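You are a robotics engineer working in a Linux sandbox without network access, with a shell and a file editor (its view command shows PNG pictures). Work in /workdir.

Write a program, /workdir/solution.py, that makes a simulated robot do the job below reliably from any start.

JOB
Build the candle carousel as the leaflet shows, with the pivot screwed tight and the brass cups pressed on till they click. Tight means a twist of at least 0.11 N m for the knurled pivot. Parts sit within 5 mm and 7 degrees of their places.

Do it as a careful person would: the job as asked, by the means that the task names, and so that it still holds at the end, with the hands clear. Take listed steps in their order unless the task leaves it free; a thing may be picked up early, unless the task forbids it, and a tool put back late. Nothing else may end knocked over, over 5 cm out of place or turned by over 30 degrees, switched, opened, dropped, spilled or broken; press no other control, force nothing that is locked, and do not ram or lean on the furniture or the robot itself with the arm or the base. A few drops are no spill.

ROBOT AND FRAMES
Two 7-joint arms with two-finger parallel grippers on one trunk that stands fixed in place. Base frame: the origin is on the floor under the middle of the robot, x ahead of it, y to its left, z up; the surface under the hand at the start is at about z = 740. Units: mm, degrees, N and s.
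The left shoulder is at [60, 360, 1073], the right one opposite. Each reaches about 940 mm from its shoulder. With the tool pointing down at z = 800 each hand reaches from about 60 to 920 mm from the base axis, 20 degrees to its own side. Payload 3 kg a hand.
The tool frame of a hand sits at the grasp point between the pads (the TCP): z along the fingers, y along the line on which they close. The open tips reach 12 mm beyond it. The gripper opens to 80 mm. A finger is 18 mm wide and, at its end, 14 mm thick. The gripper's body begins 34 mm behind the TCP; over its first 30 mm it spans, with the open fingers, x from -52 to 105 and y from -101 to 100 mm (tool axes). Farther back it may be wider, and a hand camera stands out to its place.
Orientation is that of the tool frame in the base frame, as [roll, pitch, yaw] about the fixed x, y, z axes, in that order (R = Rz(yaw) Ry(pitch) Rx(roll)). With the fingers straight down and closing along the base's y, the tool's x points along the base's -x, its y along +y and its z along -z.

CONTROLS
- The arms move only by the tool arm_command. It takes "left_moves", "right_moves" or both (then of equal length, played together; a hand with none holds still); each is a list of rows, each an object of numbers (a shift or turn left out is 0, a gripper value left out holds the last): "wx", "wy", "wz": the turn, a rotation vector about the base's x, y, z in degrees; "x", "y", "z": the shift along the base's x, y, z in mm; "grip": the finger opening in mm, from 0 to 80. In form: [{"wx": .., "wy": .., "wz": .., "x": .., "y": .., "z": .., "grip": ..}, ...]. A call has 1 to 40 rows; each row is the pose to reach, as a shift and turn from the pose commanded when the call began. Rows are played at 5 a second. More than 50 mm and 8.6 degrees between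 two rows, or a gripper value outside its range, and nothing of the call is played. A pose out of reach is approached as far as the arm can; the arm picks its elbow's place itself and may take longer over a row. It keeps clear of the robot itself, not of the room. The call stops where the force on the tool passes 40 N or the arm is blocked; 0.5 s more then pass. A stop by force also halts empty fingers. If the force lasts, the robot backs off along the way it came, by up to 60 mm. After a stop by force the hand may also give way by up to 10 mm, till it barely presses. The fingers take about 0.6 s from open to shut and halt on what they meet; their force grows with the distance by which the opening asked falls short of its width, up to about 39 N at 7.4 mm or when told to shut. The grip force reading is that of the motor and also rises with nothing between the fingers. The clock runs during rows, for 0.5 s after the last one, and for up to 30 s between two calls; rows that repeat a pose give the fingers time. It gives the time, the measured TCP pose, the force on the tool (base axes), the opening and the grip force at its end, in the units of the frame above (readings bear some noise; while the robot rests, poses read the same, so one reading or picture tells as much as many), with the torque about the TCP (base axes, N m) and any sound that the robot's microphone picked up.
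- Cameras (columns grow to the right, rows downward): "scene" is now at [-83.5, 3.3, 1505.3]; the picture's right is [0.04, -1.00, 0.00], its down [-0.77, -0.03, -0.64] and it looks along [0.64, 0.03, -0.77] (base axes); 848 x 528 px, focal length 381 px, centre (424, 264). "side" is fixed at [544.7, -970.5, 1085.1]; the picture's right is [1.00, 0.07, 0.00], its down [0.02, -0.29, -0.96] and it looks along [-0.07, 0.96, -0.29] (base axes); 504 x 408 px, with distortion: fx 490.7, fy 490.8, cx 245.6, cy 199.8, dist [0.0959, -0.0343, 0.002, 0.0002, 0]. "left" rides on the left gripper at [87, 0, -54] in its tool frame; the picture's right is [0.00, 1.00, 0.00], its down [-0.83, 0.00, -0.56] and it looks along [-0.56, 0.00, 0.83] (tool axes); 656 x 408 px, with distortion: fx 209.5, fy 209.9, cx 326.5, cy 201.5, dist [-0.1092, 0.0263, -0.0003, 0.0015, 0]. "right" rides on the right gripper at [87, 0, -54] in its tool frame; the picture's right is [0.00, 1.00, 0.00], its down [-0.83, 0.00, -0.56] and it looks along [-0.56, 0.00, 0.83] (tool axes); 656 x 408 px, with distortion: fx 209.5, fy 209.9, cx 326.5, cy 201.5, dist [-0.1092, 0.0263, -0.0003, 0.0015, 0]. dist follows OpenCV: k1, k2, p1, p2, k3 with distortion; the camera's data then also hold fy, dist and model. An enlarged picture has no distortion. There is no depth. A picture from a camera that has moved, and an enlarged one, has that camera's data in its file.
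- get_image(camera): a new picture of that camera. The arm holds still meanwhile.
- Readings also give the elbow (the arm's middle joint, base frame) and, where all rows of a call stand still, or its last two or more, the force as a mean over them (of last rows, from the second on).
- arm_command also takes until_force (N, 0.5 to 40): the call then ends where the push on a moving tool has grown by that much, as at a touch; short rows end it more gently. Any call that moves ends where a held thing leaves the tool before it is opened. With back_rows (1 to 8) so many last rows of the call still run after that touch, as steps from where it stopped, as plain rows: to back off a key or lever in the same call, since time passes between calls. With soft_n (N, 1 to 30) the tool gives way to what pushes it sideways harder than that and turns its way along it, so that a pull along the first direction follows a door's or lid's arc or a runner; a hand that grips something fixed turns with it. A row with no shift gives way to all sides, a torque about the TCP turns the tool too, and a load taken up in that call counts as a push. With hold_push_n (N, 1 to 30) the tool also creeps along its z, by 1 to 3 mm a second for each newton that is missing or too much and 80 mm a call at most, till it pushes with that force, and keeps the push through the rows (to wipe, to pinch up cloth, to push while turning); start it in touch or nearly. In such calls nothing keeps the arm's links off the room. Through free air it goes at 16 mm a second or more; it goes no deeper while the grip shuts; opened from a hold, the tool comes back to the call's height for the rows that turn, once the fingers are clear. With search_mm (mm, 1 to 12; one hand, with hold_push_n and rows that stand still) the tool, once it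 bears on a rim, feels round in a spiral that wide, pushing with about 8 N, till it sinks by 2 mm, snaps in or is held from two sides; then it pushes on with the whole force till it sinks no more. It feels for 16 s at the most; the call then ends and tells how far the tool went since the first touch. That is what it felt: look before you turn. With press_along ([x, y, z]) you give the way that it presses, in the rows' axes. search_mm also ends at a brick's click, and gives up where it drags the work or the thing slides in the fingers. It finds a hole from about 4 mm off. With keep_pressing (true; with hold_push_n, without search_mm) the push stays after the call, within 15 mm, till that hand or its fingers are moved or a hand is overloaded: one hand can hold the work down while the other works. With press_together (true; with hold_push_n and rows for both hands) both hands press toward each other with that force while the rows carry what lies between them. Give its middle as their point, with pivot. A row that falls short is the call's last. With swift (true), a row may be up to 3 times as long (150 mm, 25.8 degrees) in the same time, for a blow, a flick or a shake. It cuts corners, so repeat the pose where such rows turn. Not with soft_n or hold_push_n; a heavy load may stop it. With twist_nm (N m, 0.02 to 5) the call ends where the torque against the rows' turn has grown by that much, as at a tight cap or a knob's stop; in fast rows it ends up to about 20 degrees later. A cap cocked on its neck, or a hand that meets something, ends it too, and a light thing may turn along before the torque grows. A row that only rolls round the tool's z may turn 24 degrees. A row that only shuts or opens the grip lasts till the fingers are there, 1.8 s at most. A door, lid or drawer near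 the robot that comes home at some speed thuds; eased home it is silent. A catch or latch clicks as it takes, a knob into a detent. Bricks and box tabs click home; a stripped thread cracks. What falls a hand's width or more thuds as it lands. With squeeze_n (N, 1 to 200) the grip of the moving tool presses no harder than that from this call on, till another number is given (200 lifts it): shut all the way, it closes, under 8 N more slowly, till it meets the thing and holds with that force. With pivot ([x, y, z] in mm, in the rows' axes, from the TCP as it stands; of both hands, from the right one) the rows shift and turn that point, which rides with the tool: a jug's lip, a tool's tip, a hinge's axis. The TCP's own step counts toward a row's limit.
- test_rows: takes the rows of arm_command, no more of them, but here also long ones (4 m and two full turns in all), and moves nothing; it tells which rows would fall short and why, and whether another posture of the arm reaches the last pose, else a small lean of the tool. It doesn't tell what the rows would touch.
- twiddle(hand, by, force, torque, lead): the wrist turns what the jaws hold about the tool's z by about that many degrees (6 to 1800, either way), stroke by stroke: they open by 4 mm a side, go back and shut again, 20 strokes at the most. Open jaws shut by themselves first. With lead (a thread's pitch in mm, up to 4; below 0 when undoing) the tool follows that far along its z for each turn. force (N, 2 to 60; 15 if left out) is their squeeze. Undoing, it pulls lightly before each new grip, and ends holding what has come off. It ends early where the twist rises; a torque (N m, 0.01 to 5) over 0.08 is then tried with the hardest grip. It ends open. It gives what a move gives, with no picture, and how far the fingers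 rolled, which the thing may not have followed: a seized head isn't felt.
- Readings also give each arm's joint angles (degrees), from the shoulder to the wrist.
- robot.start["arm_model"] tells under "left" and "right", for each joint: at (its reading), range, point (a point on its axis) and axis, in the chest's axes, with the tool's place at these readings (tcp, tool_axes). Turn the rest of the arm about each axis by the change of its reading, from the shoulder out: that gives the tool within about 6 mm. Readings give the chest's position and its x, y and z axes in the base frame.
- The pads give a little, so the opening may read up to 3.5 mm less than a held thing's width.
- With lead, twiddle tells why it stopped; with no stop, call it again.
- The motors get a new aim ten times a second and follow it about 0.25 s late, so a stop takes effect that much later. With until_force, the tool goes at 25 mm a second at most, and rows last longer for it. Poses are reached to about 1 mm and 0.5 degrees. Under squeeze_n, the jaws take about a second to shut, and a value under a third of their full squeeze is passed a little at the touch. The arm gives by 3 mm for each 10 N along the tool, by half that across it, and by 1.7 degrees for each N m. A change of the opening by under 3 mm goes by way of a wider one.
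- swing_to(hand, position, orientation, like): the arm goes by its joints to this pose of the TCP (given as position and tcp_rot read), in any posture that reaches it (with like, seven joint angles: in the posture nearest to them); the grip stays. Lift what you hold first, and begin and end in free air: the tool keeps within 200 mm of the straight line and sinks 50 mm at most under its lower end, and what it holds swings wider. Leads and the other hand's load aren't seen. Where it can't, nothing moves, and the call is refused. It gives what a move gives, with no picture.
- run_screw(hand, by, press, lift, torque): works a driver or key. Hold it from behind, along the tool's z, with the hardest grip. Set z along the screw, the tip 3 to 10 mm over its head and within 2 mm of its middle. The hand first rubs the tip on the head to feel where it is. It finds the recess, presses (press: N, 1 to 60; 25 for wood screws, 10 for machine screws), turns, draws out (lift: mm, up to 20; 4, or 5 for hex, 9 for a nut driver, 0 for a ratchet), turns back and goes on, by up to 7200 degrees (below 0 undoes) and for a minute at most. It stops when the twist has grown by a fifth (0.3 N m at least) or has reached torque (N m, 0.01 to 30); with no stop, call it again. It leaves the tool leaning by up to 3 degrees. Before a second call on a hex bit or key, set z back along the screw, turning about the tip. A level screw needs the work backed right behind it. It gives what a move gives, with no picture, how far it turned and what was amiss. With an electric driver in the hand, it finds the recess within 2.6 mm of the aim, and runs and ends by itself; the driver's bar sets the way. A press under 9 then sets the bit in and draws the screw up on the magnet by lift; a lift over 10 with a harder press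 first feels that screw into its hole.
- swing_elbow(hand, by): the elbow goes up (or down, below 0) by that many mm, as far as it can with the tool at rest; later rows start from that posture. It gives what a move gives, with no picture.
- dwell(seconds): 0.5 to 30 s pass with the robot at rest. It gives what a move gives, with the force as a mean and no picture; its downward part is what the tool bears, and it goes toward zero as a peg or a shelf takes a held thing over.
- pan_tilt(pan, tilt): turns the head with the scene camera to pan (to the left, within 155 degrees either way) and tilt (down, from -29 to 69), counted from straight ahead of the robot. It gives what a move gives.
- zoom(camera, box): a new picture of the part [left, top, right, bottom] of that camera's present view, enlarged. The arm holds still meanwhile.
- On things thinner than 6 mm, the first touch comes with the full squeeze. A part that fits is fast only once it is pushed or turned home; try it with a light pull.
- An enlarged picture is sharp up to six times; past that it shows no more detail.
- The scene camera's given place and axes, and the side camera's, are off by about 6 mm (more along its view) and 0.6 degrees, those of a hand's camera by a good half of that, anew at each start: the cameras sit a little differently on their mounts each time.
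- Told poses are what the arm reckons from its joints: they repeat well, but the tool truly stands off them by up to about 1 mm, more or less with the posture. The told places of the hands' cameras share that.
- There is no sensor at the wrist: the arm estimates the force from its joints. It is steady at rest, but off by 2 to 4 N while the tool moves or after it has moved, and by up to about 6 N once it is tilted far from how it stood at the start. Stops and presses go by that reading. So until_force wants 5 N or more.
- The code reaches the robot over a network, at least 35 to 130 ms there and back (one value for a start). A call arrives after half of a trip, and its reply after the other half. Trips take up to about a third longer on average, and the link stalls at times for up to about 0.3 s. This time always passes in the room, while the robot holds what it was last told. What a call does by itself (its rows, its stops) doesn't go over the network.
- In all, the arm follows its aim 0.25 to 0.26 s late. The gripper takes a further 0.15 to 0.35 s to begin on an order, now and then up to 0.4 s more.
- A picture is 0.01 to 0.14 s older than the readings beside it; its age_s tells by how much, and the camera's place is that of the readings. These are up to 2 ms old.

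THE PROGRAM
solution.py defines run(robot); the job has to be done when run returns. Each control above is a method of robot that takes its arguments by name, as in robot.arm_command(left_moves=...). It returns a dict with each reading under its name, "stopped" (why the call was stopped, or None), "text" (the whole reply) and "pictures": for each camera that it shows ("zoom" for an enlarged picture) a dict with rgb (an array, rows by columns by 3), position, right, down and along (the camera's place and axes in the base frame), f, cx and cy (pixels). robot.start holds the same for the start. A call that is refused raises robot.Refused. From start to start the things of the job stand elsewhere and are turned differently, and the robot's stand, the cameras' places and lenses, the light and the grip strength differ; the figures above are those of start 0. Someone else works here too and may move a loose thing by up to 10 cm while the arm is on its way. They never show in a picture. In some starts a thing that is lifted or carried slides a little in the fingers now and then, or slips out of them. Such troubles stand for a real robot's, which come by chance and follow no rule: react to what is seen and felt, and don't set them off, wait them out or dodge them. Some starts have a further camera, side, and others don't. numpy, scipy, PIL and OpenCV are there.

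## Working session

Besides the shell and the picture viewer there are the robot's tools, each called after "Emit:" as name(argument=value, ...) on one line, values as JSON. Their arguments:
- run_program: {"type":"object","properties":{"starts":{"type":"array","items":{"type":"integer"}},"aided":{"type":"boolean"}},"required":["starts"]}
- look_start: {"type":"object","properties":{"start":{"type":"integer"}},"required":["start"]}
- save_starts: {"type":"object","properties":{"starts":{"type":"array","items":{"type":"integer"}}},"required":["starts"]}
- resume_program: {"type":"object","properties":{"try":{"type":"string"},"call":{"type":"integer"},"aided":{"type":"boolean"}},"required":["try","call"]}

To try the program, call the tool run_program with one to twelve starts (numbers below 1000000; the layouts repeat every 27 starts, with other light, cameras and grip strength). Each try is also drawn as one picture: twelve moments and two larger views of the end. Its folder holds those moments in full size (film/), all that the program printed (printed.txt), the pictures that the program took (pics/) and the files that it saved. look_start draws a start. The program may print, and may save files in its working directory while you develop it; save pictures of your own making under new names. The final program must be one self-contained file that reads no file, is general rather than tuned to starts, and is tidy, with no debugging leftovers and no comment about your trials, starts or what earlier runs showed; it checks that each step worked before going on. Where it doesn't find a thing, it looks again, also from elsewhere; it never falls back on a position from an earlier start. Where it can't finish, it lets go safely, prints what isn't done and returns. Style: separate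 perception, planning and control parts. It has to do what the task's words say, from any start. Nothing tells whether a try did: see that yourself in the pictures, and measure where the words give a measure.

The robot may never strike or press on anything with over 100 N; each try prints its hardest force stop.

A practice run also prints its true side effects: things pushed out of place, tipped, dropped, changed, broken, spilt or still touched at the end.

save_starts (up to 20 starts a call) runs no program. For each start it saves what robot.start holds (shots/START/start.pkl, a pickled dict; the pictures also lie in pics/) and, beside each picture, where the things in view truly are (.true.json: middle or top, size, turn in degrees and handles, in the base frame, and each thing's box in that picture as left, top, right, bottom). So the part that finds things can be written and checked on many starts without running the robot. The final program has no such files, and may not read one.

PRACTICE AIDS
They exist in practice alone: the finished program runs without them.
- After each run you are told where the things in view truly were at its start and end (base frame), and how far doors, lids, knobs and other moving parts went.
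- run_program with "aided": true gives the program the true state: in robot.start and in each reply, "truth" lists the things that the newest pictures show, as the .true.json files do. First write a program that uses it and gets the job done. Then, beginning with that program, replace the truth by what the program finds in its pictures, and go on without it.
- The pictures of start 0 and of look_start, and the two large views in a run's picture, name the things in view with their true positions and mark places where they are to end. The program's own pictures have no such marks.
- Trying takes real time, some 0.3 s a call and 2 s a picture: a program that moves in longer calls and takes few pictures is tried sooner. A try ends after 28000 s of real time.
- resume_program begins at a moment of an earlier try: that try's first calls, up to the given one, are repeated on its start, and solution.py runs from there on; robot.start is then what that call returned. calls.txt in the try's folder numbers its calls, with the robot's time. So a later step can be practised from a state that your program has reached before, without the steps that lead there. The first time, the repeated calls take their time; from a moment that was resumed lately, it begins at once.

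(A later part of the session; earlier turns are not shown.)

View /workdir/v/a.png

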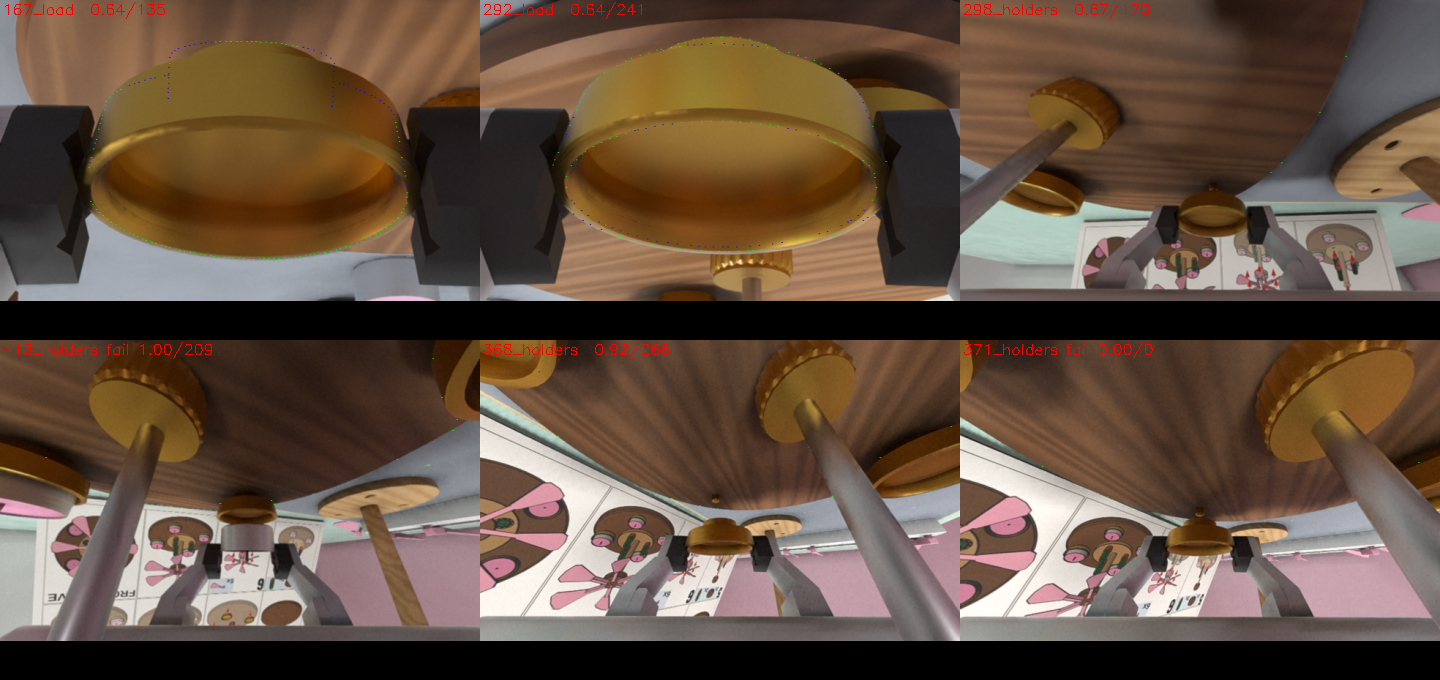

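```bash
cd /workdir/dev; wc -l src/*.py; cat src/a_geom.py src/b_kit.py src/c_vision.py
```

```text
   234 src/a_geom.py
   187 src/b_kit.py
   288 src/c_vision.py
   293 src/d_scene.py
    78 src/e_kin.py
   304 src/f_plan.py
   146 src/g_ctrl.py
   195 src/h_eyes.py
   420 src/i_job.py
  2145 total
"""Builds the candle carousel with two arms.

Parts of this file: geometry, the kit's shapes, perception, planning, control and the job.
Lengths are in mm and angles in degrees; a pose is a 4 x 4 matrix in the base frame.
"""
import contextlib
import copy
import functools
import itertools
from dataclasses import dataclass

import cv2
import numpy as np
from scipy.spatial import ConvexHull
from scipy.spatial.transform import Rotation

# ======================================================================================
# Geometry
# ======================================================================================

X, Y, Z = np.eye(3)
norm = np.linalg.norm


def unit(v):
    return np.asarray(v, float) / max(norm(v), 1e-12)


def frame(rotation=np.eye(3), origin=(0, 0, 0)):
    pose = np.eye(4)
    pose[:3, :3] = rotation
    pose[:3, 3] = origin
    return pose


def shift(offset):
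    return frame(origin=offset)


def turn(vector, about=(0, 0, 0)):
    """The turn by a rotation vector about a point."""
    rotation = cv2.Rodrigues(np.radians(np.asarray(vector, float)))[0]
    return frame(rotation, np.asarray(about) - rotation @ np.asarray(about))


def turn_of(pose):
    """The rotation vector of a pose."""
    r = pose[:3, :3]
    axis = np.array([r[2, 1] - r[1, 2], r[0, 2] - r[2, 0], r[1, 0] - r[0, 1]]) / 2
    cosine = (np.trace(r) - 1) / 2
    if cosine < -0.99:
        return Rotation.from_matrix(r).as_rotvec(degrees=True)
    return unit(axis) * np.degrees(np.arctan2(norm(axis), cosine))


def inverse(pose):
    return frame(pose[:3, :3].T, -pose[:3, :3].T @ pose[:3, 3])


def moved(pose, points):
    return np.asarray(points, float) @ pose[:3, :3].T + pose[:3, 3]


def angle_between(a, b):
    return float(np.degrees(np.arccos(np.clip(unit(a) @ unit(b), -1, 1))))


def swing(a, b):
    """The shortest rotation vector that takes direction a to direction b."""
    axis = np.cross(unit(a), unit(b))
    if norm(axis) < 1e-9:
        axis = np.cross(a, X if abs(unit(a)[0]) < 0.9 else Y)
    return unit(axis) * angle_between(a, b)


def heading(v):
    return float(np.degrees(np.arctan2(v[1], v[0])))


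def wrap(angle, period=360):
    return (angle + period / 2) % period - period / 2


def gap(a, b):
    """The distance and the angle between two poses."""
    return norm(a[:3, 3] - b[:3, 3]), norm(turn_of(b @ inverse(a)))


def blend(a, b, share):
    rotation = turn(share * turn_of(b @ inverse(a)))[:3, :3] @ a[:3, :3]
    return frame(rotation, a[:3, 3] + share * (b[:3, 3] - a[:3, 3]))


def steps(a, b, mm, degrees):
    """Evenly spaced poses after a, up to and with b."""
    distance, angle = gap(a, b)
    count = int(max(1, np.ceil(distance / mm), np.ceil(angle / degrees)))
    return [blend(a, b, (i + 1) / count) for i in range(count)]


def ring(radius, z, count=32, centre=(0, 0), first=0.0):
    a = np.radians(first + np.arange(count) * 360 / count)
    return np.c_[centre[0] + radius * np.cos(a), centre[1] + radius * np.sin(a), np.full(count, z)]


class Solid:
    """A convex piece of one material."""

    def __init__(self, points, stuff=None):
        hull = ConvexHull(np.asarray(points, float))
        self.points, self.triangles, self.stuff = hull.points, hull.points[hull.simplices], stuff
        self.planes, face = np.unique(hull.equations.round(5) + 0.0, axis=0, return_inverse=True)
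        face = face.ravel()
        self.edges = np.array([(corners[k - 1], corners[k - 2], face[i], face[others[k]])
                               for i, (corners, others) in enumerate(zip(hull.simplices, hull.neighbors))
                               for k in range(3) if face[i] < face[others[k]]])
        self.centre = self.points.mean(0)
        self.radius = norm(self.points - self.centre, axis=1).max()

    def muted(self):
        """The same piece, which hides things but whose edges aren't looked for."""
        twin = copy.copy(self)
        twin.stuff = None
        return twin

    def outline(self, eye):
        """Both ends of each edge that bounds the piece as seen from eye."""
        facing = self.planes[:, :3] @ eye + self.planes[:, 3] > 0
        edges = self.edges[facing[self.edges[:, 2]] != facing[self.edges[:, 3]]]
        return self.points[edges[:, 0]], self.points[edges[:, 1]]

    def entry(self, eye, rays):
        """For each ray from eye, the multiple of it at which it enters the piece (inf: never)."""
        result = np.full(len(rays), np.inf)
        offset = self.centre - eye
        near = offset @ offset - (rays @ offset) ** 2 / (rays * rays).sum(1) < self.radius ** 2
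        if near.any():
            slope = rays[near] @ self.planes[:, :3].T + 1e-12
            at = -(self.planes[:, :3] @ eye + self.planes[:, 3]) / slope
            enter = np.where(slope < 0, at, 0).max(1)
            leave = np.where(slope > 0, at, np.inf).min(1)
            result[near] = np.where(enter < leave, enter, np.inf)
        return result

    def distance(self, points):
        """A lower bound of each point's distance from the piece, below zero inside it."""
        return (points @ self.planes[:, :3].T + self.planes[:, 3]).max(1)

    def cloud(self, spacing):
        """Points spread over the surface."""
        count = int(min(4 * self.radius / spacing, 60)) + 1
        shares = np.array([(i, j, count - i - j) for i in range(count + 1) for j in range(count + 1 - i)]) / count
        points = np.vstack([self.points, *(shares @ self.triangles)])
        return points[np.unique(np.round(points / spacing) @ [1e6, 1e3, 1], return_index=True)[1]]


def box(xs, ys, zs, stuff=None):
    return Solid(list(itertools.product(xs, ys, zs)), stuff)


def lathe(profile, stuff=None, centre=(0, 0), sides=32):
    """A turned piece from (radius, z) pairs."""
    grow = 1 + (np.pi / sides) ** 2 / 3
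    return Solid(np.vstack([ring(r * grow, z, sides, centre) for r, z in profile]), stuff)


@dataclass(eq=False)
class Mark:
    """A closed line on a flat face: the rim of a hole in `stuff`, or of a patch of it."""
    points: np.ndarray
    normal: np.ndarray
    stuff: str
    hole: bool = True
    sunk: float = 0.0   # for the floor of a round hollow: how deep it lies

    def outline(self, eye):
        """Both ends of each piece of the line that the hollow's wall doesn't hide from eye."""
        rays, spokes = eye - self.points, self.points - self.points.mean(0)
        mouth = spokes + self.sunk * (rays / (rays @ self.normal)[:, None] - self.normal)
        seen = norm(mouth, axis=1) < norm(spokes, axis=1) + 0.5
        return self.points[seen], np.roll(self.points, 1, 0)[seen]


class Shape:
    """A rigid thing made of convex pieces."""

    def __init__(self, name, solids, marks=()):
        self.name, self.solids, self.marks = name, solids, marks
        self.points = np.vstack([s.points for s in solids])
        self.centre = (self.points.min(0) + self.points.max(0)) / 2
        self.radius = norm(self.points - self.centre, axis=1).max()
        self.half = self.points.max(0) - self.centre

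    def cloud(self):
        return np.vstack([solid.cloud(6) for solid in self.solids])

    def off_axis(self):
        """The shape with only those edges that move as it turns about its z."""
        return Shape(self.name, [solid if norm(solid.centre[:2]) > 1 else solid.muted() for solid in self.solids],
                     [mark for mark in self.marks if norm(mark.points.mean(0)[:2]) > 1])


@dataclass(eq=False)
class Body:
    """A shape at a pose."""
    shape: Shape
    pose: np.ndarray

    @property
    def centre(self):
        return moved(self.pose, self.shape.centre)

    @property
    def points(self):
        return moved(self.pose, self.shape.points)

    def entry(self, eye, rays):
        back = inverse(self.pose)
        eye, rays = moved(back, eye), rays @ back[:3, :3].T
        offset = self.shape.centre - eye
        if not (offset @ offset - (rays @ offset) ** 2 / (rays * rays).sum(1) < self.shape.radius ** 2).any():
            return np.full(len(rays), np.inf)
        return np.min([solid.entry(eye, rays) for solid in self.shape.solids], axis=0)

    def clearance(self, points, margins, enough):
        """The least distance from the points, less their margins; never more than `enough`."""
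        points = moved(inverse(self.pose), points)
        beyond = abs(points - self.shape.centre) - self.shape.half
        near = np.maximum(np.maximum(beyond[:, 0], beyond[:, 1]), beyond[:, 2]) - margins < enough
        if not near.any():
            return enough
        points, margins = points[near], margins[near]
        return min(enough, *((solid.distance(points) - margins).min() for solid in self.shape.solids))
# ======================================================================================
# Shapes of the kit, its tray and the robot. A part's z points up when it is built in,
# and its origin is the point that comes to rest on its seat.
# ======================================================================================

TABLE_LEVEL, BASE_HEIGHT, TRAY_HEIGHT = 740.0, 18.0, 9.0
PEGS = ring(83, 0, 4, first=45)
FIGURE_HOLES = ring(35, 9, 3)
VANE_HOLES = ring(19, 16, 6, first=30)
RACK_HOLES = np.array([(-165 + 52 * i, 305.3, 3.6) for i in range(6)], float)
STANDS = np.array([(75, -190 - 70 * i, -2) for i in range(3)], float)
DOWN = frame(np.diag([-1.0, 1, -1]))
PAD_MIDDLE = 3.25
ROUND = 15


def pinch(point, yaw=0, pitch=0, depth=PAD_MIDDLE):
    """The tool's pose that has `point` between the pads; a positive pitch lifts the camera's side."""
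    return shift(point) @ turn(yaw * Z) @ turn(pitch * Y) @ DOWN @ shift(-depth * Z)


@dataclass(eq=False)
class Grasp:
    """One way to hold a part."""
    hold: np.ndarray    # the tool's pose in the part's frame
    width: float        # between the pads
    dislike: float = 0.0
    firm: bool = True   # else it serves only to lay the part down elsewhere


@dataclass(eq=False)
class Kind(Shape):
    """A part of the kit."""
    name: str
    solids: list
    marks: list
    colour: str     # the material by which it is spotted
    rests: list     # (roll, pitch) in which it may lie, and how likely that is
    lies: list      # how it may be laid down: (roll, pitch, from how high it is let go, the roll at which it settles)
    repeat: int     # it is the same again after this turn about its z
    grasps: list
    depth: float    # how far it sinks into its seat or onto it

    def __post_init__(self):
        super().__init__(self.name, self.solids, self.marks)


def vane_blade():
    outline = [(34.2, 6), (86.1, 21.95), (95, 16.95), (98, 0)]
    plate = [(x, side * y, z) for x, y in outline for side in (1, -1) for z in (-0.85, 0.85)]
    return Solid(moved(shift(VANE_AXIS) @ turn(28 * X), plate), "pink")


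def hub_marks(z, normal):
    squares = [ring(8.1 / np.sqrt(2), z, 4, hole[:2], heading(hole) + 45) for hole in VANE_HOLES]
    return [Mark(points, normal, "walnut") for points in squares + [ring(5.1, z, 24)]]


def top_grasps(height, width, yaws=(0,)):
    """Grasps across the axis. A pitched pad's corner reaches lower, so it holds a little higher up."""
    return [Grasp(pinch((height + min(abs(pitch), 30) / 18) * Z, yaw, pitch), width, abs(pitch) / 50)
            for yaw in yaws for pitch in PITCHES]


def righting_grasps(height, width, yaws=(0,), pitches=range(75, 320, 15)):
    """Grasps across the axis of a part that lies on its side or upside down."""
    return [Grasp(pinch(height * Z, yaw, pitch, 7), width, 2) for yaw in yaws for pitch in pitches]


def pivot_grasps():
    return [Grasp(pinch(48.5 * Z), 6)] + [
        Grasp(pinch(height * Z, 0, pitch, depth), 6, 0.3 + abs(pitch) / 50 + depth / 20)
        for height in (50, 40, 32) for pitch in (*PITCHES[1:], 72, 78, 84, 98, 120) for depth in (3, 8)]


def cactus_grasps():
    """The hand has to lean away from the turntable's column, with its camera on the far side."""
    pitches = -33, -39, -46, -53, -60, -20, 0, 30, 42, 50, 58, 70, 78, 94, 120, -94, -108, -122
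    return [Grasp(pinch(30 * Z, 0, pitch, depth), 16.5, abs(pitch + 38) / 80 + depth / 20)
            for pitch in pitches for depth in (3, 7)] + [Grasp(pinch(33 * Z, 0, 50, 9.5), 16.5, 3, firm=False)]


def vane_grasps():
    """Grasps on either pair of the arm's faces and, where those are out of reach, on the peg."""
    on_arm = [Grasp(turn(roll * X, VANE_AXIS) @ pinch((x, 0, z), yaw, pitch), 7.8,
                    abs(pitch) / 50 + (22 - x) / 30 + (z - 8) ** 2 / 12 + abs(roll) / 30)
              for roll in (0, 90, -90, 180) for x, z in ((22, 8), (22, 9.75), (22, 11.5), (13, 9.75))
              for yaw in (0, 180) for pitch in PITCHES]
    on_peg = [Grasp(turn(roll * X, -12 * Z) @ pinch(-12 * Z, yaw, 0, depth), 5.6, 5 + depth / 10, firm=False)
              for roll in range(90, 271, 15) for yaw in (90, -90) for depth in (5, 11)]
    from_afar = [Grasp(pinch((31, 0, 13), 0, pitch), 7.8, 3) for pitch in (36, 44, 52, 60)]
    return on_arm + from_afar + on_peg


BASE = Shape("base", [lathe([(108.5, -BASE_HEIGHT), (109.9, -16.5), (109.9, -3), (106.9, 0)], "walnut", sides=96),
                      lathe([(3, 0), (3, 10.5), (1.9, 11.6)], "steel", sides=16)]
             + [lathe([(2.9, 0), (2.9, 4.2), (1.6, 5.5)], "brass", peg[:2], 16) for peg in PEGS])
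TRAY = Shape("tray", [box((-195, 125), (-430, 430), (-BASE_HEIGHT - TRAY_HEIGHT, -BASE_HEIGHT), "pine")])
TABLE = Shape("table", [box((-240, 570), (-650, 650), (-90, -BASE_HEIGHT - TRAY_HEIGHT))])
WALL = Shape("wall", [box((-900, 900), (650, 900), (-500, 1200))])
RACK = Shape("rack", [box((-180, 110), (293.5, 341), (-BASE_HEIGHT, 3.6), "white")],
             [Mark(ring(5, hole[2], 4, hole[:2], 45), Z, "white") for hole in RACK_HOLES])
STAND = Shape("stand", [lathe([(13, -16), (13, -0.7), (12.3, 0)], "white")], [Mark(ring(3.55, 0, 16), Z, "white")])
LEAFLET = Shape("leaflet", [Solid([(x + back, y, z) for x, z in ((0, 0), (140, 262))
                                   for y in (-210, 210) for back in (0, 3)], "white"),
                            Solid([(x, y, z) for x, z in ((4, 0), (144, 262), (200, 0)) for y in (-150, 150)])])

UPRIGHT = 0, 0, 0.5, 0
PITCHES = 0, 12, -12, 24, -24, 36, -33, 48, 60
VANE_AXIS = 4.25 * Z
PIN_GRASPS = top_grasps(140, 8, range(0, 120, 20))

CUP = Kind(
    "cup", [lathe([(12, 0), (12, 7.2)], "brass", sides=24), lathe([(20.95, 7.1), (23.2, 17.4), (22.6, 18)], "brass")],
    [Mark(ring(21.2, 17.8, 40), Z, "brass"), Mark(ring(19.65, 11, 40), Z, "brass", hole=False, sunk=7)],
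    colour="brass", rests=[(0, 0, 1), (17, 0, 0.95), (35, 0, 0.9), (180, 0, 0.7), (78, 0, 0.6)],
    lies=[UPRIGHT, (70, 0, 2, 0), (90, 0, 2, 0)], repeat=ROUND,
    grasps=top_grasps(16, 46.4) + righting_grasps(10, 45), depth=5.5)
< truncated lines 364-434 >
...s
# ======================================================================================

ANY = (-9, 9)
COLOURS = {  # ranges of log(red / green), log(green / blue) and log(brightness)
    "pink": ((0.24, 1.0), (-0.5, -0.06), (3.2, 9)),
    "brass": ((0.0, 0.95), (0.58, 9), (2.8, 9)),
    "sheen": ((-0.08, 0.16), (0.25, 9), (3.3, 9)),
    "walnut": ((0.13, 0.85), (0.06, 0.8), (2.8, 9)),
    "pine": ((0.08, 0.62), (0.2, 0.95), (3.3, 9)),
    "clay": ((0.4, 1.4), (0.15, 1.1), (2.8, 9)),
    "green": ((-2, -0.3), (0.3, 1.5), ANY),
    "mint": ((-0.42, -0.07), (0.0, 0.27), (3.6, 9)),
    "mat": ((-0.14, 0.1), (-0.25, 0.0), (3.4, 9)),
    "white": ((-0.08, 0.12), (-0.08, 0.1), (4.3, 9)),
    "steel": ((-0.25, 0.25), (-0.2, 0.25), ANY),
    "grey": ((-0.15, 0.2), (-0.15, 0.12), (4.0, 9)),
    "tin": (ANY, ANY, ANY),
    "rubber": ((-0.25, 0.25), (-0.25, 0.25), (-9, 4.2)),
}


def likeness(rgb, stuff):
    """From 0 to 1: how well colours agree with a material."""
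    logs = np.log(rgb + np.float32(6))
    brightness = logs.max(-1)
    fading = 1 + 3 * np.maximum(brightness - 5.38, 0)   # colours pale where the picture is nearly white
    values = (logs[..., 0] - logs[..., 1]) * fading, (logs[..., 1] - logs[..., 2]) * fading, brightness
    inside = np.min([np.minimum(v - low, high - v) for v, (low, high) in zip(values, COLOURS[stuff])], axis=0)
    return np.clip(0.5 + inside / 0.08, likeness(rgb, "sheen") if stuff == "brass" else 0, 1)


@dataclass(eq=False)
class Standpoint:
    """A camera's pose (x right, y down, z along) and how far off it may be (mm, degrees)."""
    pose: np.ndarray
    slack: tuple = (0.01, 0.001)


class View:
    """A picture without distortion; `screens` are the bodies that may hide things in it."""

    def __init__(self, picture, standpoint, balance=(1, 1, 1), screens=()):
        self.rgb = cv2.GaussianBlur(picture["rgb"].astype(np.float32) * np.float32(balance), (0, 0), 0.6)
        self.f, self.middle = picture["f"], np.array([picture["cx"], picture["cy"]]) - 0.5
        self.size = np.array(self.rgb.shape[1::-1])
        self.standpoint, self.screens = standpoint, list(screens)

    @property
    def eye(self):
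        return self.standpoint.pose[:3, 3]

    def local(self, points):
        return (points - self.eye) @ self.standpoint.pose[:3, :3]

    def pixels(self, points):
        q = self.local(points)
        return q[..., :2] / np.maximum(q[..., 2:], 1) * self.f + self.middle

    def rays(self, pixels):
        flat = (np.asarray(pixels, float) - self.middle) / self.f
        return np.concatenate([flat, np.ones_like(flat[..., :1])], -1) @ self.standpoint.pose[:3, :3].T

    def on_level(self, pixels, z):
        rays = self.rays(pixels)
        return self.eye + rays * (z - self.eye[2]) / np.minimum(rays[..., 2:], -1e-3)

    def scale(self, point):
        """Pixels for each mm at a point."""
        return self.f / max(self.local(point)[2], 20)

    def contains(self, pixels, margin=0):
        return ((pixels >= margin) & (pixels <= self.size - 1 - margin)).all(-1)

    def colours(self, pixels):
        grid = np.float32(pixels).reshape(len(pixels), -1, 2)
        found = cv2.remap(self.rgb, grid, None, cv2.INTER_LINEAR, borderMode=cv2.BORDER_REPLICATE)
        return found.reshape(*np.shape(pixels)[:-1], 3)

    def shrunk(self, factor):
        small = copy.copy(self)
        small.rgb = cv2.resize(self.rgb, None, fx=factor, fy=factor, interpolation=cv2.INTER_AREA)
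        small.f, small.middle = self.f * factor, (self.middle + 0.5) * factor - 0.5
        small.size = np.array(small.rgb.shape[1::-1])
        return small

    def hiding(self, body, others):
        """The screens and other bodies that may stand between the camera and the body."""
        bodies = [body] + [other for other in (*self.screens, *others) if other is not body]
        offsets = np.array([other.centre for other in bodies]) - self.eye
        ranges, radii = norm(offsets, axis=1), np.array([other.shape.radius + 5 for other in bodies])
        cones = np.where(radii < ranges, np.arcsin(np.minimum(radii / ranges, 1)), np.pi)
        apart = np.arccos(np.clip(offsets @ offsets[0] / ranges / ranges[0], -1, 1))
        near = (apart < cones + cones[0]) & (ranges - radii < ranges[0] + radii[0])
        return list(itertools.compress(bodies[1:], near[1:]))

    def polygons(self, body, stuff=None):
        """The body's pieces in the picture: all of them, or those of one material."""
        eye = moved(inverse(body.pose), self.eye)
        pieces = [solid.points for solid in body.shape.solids if stuff in (None, solid.stuff)]
        pieces += [mark.points for mark in body.shape.marks
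                   if mark.stuff == stuff and not mark.hole and (eye - mark.points[0]) @ mark.normal > 0]
        polygons = []
        for piece in pieces:
            q = self.local(moved(body.pose, piece))
            ahead, behind = q[q[:, 2] >= 10, None], q[None, q[:, 2] < 10]
            if len(ahead):
                cuts = ahead + (behind - ahead) * (10 - ahead[..., 2:]) / (behind - ahead)[..., 2:]
                q = np.vstack([ahead[:, 0], cuts.reshape(-1, 3)])
                polygons.append(cv2.convexHull(np.float32(q[:, :2] / q[:, 2:] * self.f + self.middle))[:, 0])
        return polygons

    def patch(self, part, size, corner=(0, 0)):
        """A mask of where a part shows its colour, with none of its other materials in front."""
        eye, mask = moved(inverse(part.pose), self.eye), painted(self.polygons(part, part.shape.colour), size, corner)
        ranges = {solid.stuff: norm(solid.centre - eye) for solid in part.shape.solids}
        for stuff, distance in ranges.items():
            if distance < ranges.get(part.shape.colour, 0):
                mask &= ~painted(self.polygons(part, stuff), size, corner)
        return mask

    def depth(self, bodies, pixels):
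        rays = self.rays(pixels)
        return np.min([np.full(len(rays), np.inf)] + [body.entry(self.eye, rays) for body in bodies], axis=0)


@dataclass(eq=False)
class Edges:
    """Points on a body's visible edges, with the picture's direction out of its material."""
    points: np.ndarray
    pixels: np.ndarray
    normals: np.ndarray
    stuffs: np.ndarray
    spacing: float                # the length of edge that each point stands for
    offsets: np.ndarray = None    # how far along the normal the picture shows the edge
    weights: np.ndarray = None    # and how clearly


def expected_edges(body, view, screens, most=260):
    """Where the body's outline and marks should show."""
    eye = moved(inverse(body.pose), view.eye)
    lines = [(*solid.outline(eye), solid.centre, solid.stuff, 1, True) for solid in body.shape.solids if solid.stuff]
    lines += [(*mark.outline(eye), mark.points.mean(0), mark.stuff, -1 if mark.hole else 1, False)
              for mark in body.shape.marks if unit(eye - mark.points[0]) @ mark.normal > 0.15]
    if not lines:
        return Edges(*np.zeros((4, 0, 3)), 0)
    line = np.repeat(np.arange(len(lines)), [len(entry[0]) for entry in lines])
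    starts, ends, centres, stuffs, signs, outlines = zip(*lines)
    starts, ends = moved(body.pose, np.vstack(starts)), moved(body.pose, np.vstack(ends))
    along = view.pixels(ends) - view.pixels(starts)
    lengths = np.minimum(norm(along, axis=1), 3000) + 1e-9
    run = np.cumsum(lengths)
    spacing = max(2.0, run[-1] / 1500)
    marks = np.arange(1, run[-1], spacing)
    edge = np.searchsorted(run, marks)
    points = ends[edge] + (starts[edge] - ends[edge]) * ((run[edge] - marks) / lengths[edge])[:, None]
    pixels = view.pixels(points)
    keep = np.flatnonzero(view.contains(pixels, 4) & (view.local(points)[:, 2] > 10))
    spacing *= max(1, len(keep) / most) / view.scale(body.centre)
    keep = keep[np.linspace(0, len(keep) - 1, min(most, len(keep))).astype(int)]
    points, pixels, edge = points[keep], pixels[keep], edge[keep]
    line = line[edge]
    normals = along[edge][:, ::-1] * [1, -1] / (norm(along[edge], axis=1, keepdims=True) + 1e-9)
    outward = pixels - view.pixels(moved(body.pose, np.array(centres)))[line]
    normals *= (np.sign((normals * outward).sum(1)) * np.array(signs)[line])[:, None]
    depth = view.local(points)[:, 2]
    own = view.depth([body], pixels + 2.5 * normals)
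    seen = np.where(np.array(outlines)[line], own > depth + 2, own > depth - 4)
    both_sides = view.depth(screens, np.vstack([pixels + 3 * normals, pixels - 3 * normals]))
    seen &= both_sides.reshape(2, -1).min(0) > depth - 1
    return Edges(points[seen], pixels[seen], normals[seen], np.array(stuffs)[line][seen], spacing)


def measure_edges(edges, view, reach):
    """Looks up to `reach` pixels to each side for the step from the material to what is behind it."""
    stride = max(1.0, reach / 20)
    count = int(np.ceil(reach / stride)) + 4
    at = np.arange(-count, count + 1) * stride
    line = edges.pixels[:, None] + at[:, None] * edges.normals[:, None]
    across = edges.normals[:, None, ::-1] * [1, -1]
    profile = (view.colours(line) + view.colours(line + across) + view.colours(line - across)) / 3
    step = (profile[:, 4:-2] + profile[:, 5:-1] / 2 - profile[:, 2:-4] - profile[:, 1:-5] / 2) / 4
    strength = norm(step, axis=2) + 1.5 * norm(step - step.mean(2, keepdims=True), axis=2)
    like = np.zeros(profile.shape[:2])
    for stuff in set(edges.stuffs):
        like[edges.stuffs == stuff] = likeness(profile[edges.stuffs == stuff], stuff)
    inner, outer = np.maximum(like[:, :-8], like[:, 2:-6]), np.minimum(like[:, 8:], like[:, 7:-1])
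    inner = np.maximum(inner, 0.4 * (edges.stuffs == "brass")[:, None])   # its rim mirrors what is around
    before, peak, after = strength[:, :-2], strength[:, 1:-1], strength[:, 2:]
    clear = (peak >= before) * (peak >= after) * peak ** 2 / (peak ** 2 + 30) * (0.15 + 0.85 * inner) * (1 - 0.65 * outer)
    best = (clear * peak ** 0.25 * np.exp(-0.5 * (at[4:-4] / reach) ** 2)).argmax(1)
    row = np.arange(len(best))
    before, peak, after = before[row, best], peak[row, best], after[row, best]
    fine = np.clip((after - before) / (2 * (2 * peak - before - after) + 1e-6), -0.5, 0.5)
    edges.offsets, edges.weights = at[4:-4][best] + stride * fine, clear[row, best]
    return edges


def doubt(mm, degrees, axes=np.eye(3), lever=(0, 0, 0)):
    """The weight of a pose that is known to so many mm and degrees along the given axes, at `lever` from its origin."""
    carry = np.kron(np.eye(2), axes.T)
    carry[:3, 3:] = axes.T @ np.radians(np.cross(lever, np.eye(3)))
    spread = np.r_[np.broadcast_to(mm, 3), np.broadcast_to(degrees, 3)]
    return carry.T @ np.diag(1.0 / spread ** 2) @ carry


def fit(bodies, views, reach, priors, others=()):
    """Moves the bodies, and the standpoints within their slack, till the edges match the pictures.

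    The poses must be right to about `reach` mm; `priors` tell how well each is known.
    """
    standpoints = list({id(view.standpoint): view.standpoint for view in views}.values())
    movers = [*bodies, *standpoints]
    priors = [*priors, *(doubt(*s.slack) for s in standpoints)]
    prior = np.zeros((6 * len(movers),) * 2)
    for i, block in enumerate(priors):
        prior[6 * i:6 * i + 6, 6 * i:6 * i + 6] = block
    first = [mover.pose for mover in movers]
    sights = [(view, i, body, view.hiding(body, [*bodies, *others])) for view in views for i, body in enumerate(bodies)]
    for mm in [reach * 0.6 ** i for i in range(12) if reach * 0.6 ** i > 0.55] + [0.5, 0.4]:
        slopes, offsets, weights, widths = [], [], [], []
        for view, i, body, screens in sights:
            edges = expected_edges(body, view, screens)
            if len(edges.points) < 8:
                continue
            scale = view.scale(edges.points.mean(0))
            measure_edges(edges, view, max(2.5, mm * scale))
            q = view.local(edges.points)
            pull = np.c_[edges.normals, -(edges.normals * q[:, :2]).sum(1) / q[:, 2]] * view.f / q[:, 2:]
            pull = pull @ view.standpoint.pose[:3, :3].T
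            slope = np.zeros((len(q), len(prior)))
            for k, sign in ((i, 1), (movers.index(view.standpoint), -1)):
                lever = np.radians(np.cross(edges.points - movers[k].pose[:3, 3], pull))
                slope[:, 6 * k:6 * k + 6] = sign * np.c_[pull, lever]
            noise = np.hypot(0.35, 0.1 * scale)
            slopes.append(slope)
            offsets.append(edges.offsets)
            weights.append(edges.weights / noise ** 2 * min(0.3, 30 / len(q)))
            widths.append(np.full(len(q), max(1.5 * noise, 0.3 * mm * scale)))
        if not slopes:
            break
        slope, offset, weight, width = map(np.concatenate, (slopes, offsets, weights, widths))
        strayed = np.concatenate([np.r_[m.pose[:3, 3] - p[:3, 3], turn_of(m.pose @ inverse(p))]
                                  for m, p in zip(movers, first)])
        damping = np.diag(np.tile([1, 1, 1, 0.2, 0.2, 0.2], len(movers))) * 0.3 / max(mm, 1) ** 0.5
        change = np.zeros(len(prior))
        for widen in (3, 1.5, 1, 1):
            trust = weight / (1 + ((offset - slope @ change) / (1.5 * widen * width)) ** 2) ** 2
            information = (slope.T * trust) @ slope + prior
            change = np.linalg.solve(information + damping, slope.T @ (trust * offset) - prior @ strayed)
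        for mover, delta in zip(movers, change.reshape(-1, 6)):
            mover.pose = shift(delta[:3]) @ turn(delta[3:], mover.pose[:3, 3]) @ mover.pose


def agreement(body, views, others=(), mm=0.5):
    """The share of the body's expected edges that the pictures show, and their expected length."""
    found = expected = 0.0
    for view in views:
        edges = expected_edges(body, view, view.hiding(body, others))
        if len(edges.points) >= 8:
            limit = max(1.0, mm * view.scale(body.centre))
            measure_edges(edges, view, 2.5 * limit)
            found += edges.spacing * (np.clip(edges.weights / 0.25, 0, 1) ** 2 * (abs(edges.offsets) < limit)).sum()
            expected += edges.spacing * len(edges.points)
    return found / max(expected, 1), expected


def painted(polygons, size, corner=(0, 0), grow=0):
    """A mask of the polygons, grown by so many pixels."""
    mask = np.zeros((size[1], size[0]), np.uint8)
    for polygon in polygons:
        cv2.fillConvexPoly(mask, np.int32(np.round((polygon - corner) * 4)), 1, shift=2)
    return (cv2.dilate(mask, disc(grow)) if grow else mask) > 0


def disc(radius):
    return cv2.getStructuringElement(cv2.MORPH_ELLIPSE, (2 * int(round(radius)) + 1,) * 2)


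def told_pose(picture):
    u, _, vt = np.linalg.svd(np.c_[picture["right"], picture["down"], picture["along"]])
    return frame(u @ vt, picture["position"])


def tool_pose(reading, side):
    rotation = Rotation.from_euler("xyz", reading[side + "_tcp_rot"], degrees=True).as_matrix()
    return frame(rotation, reading[side + "_position"])
```

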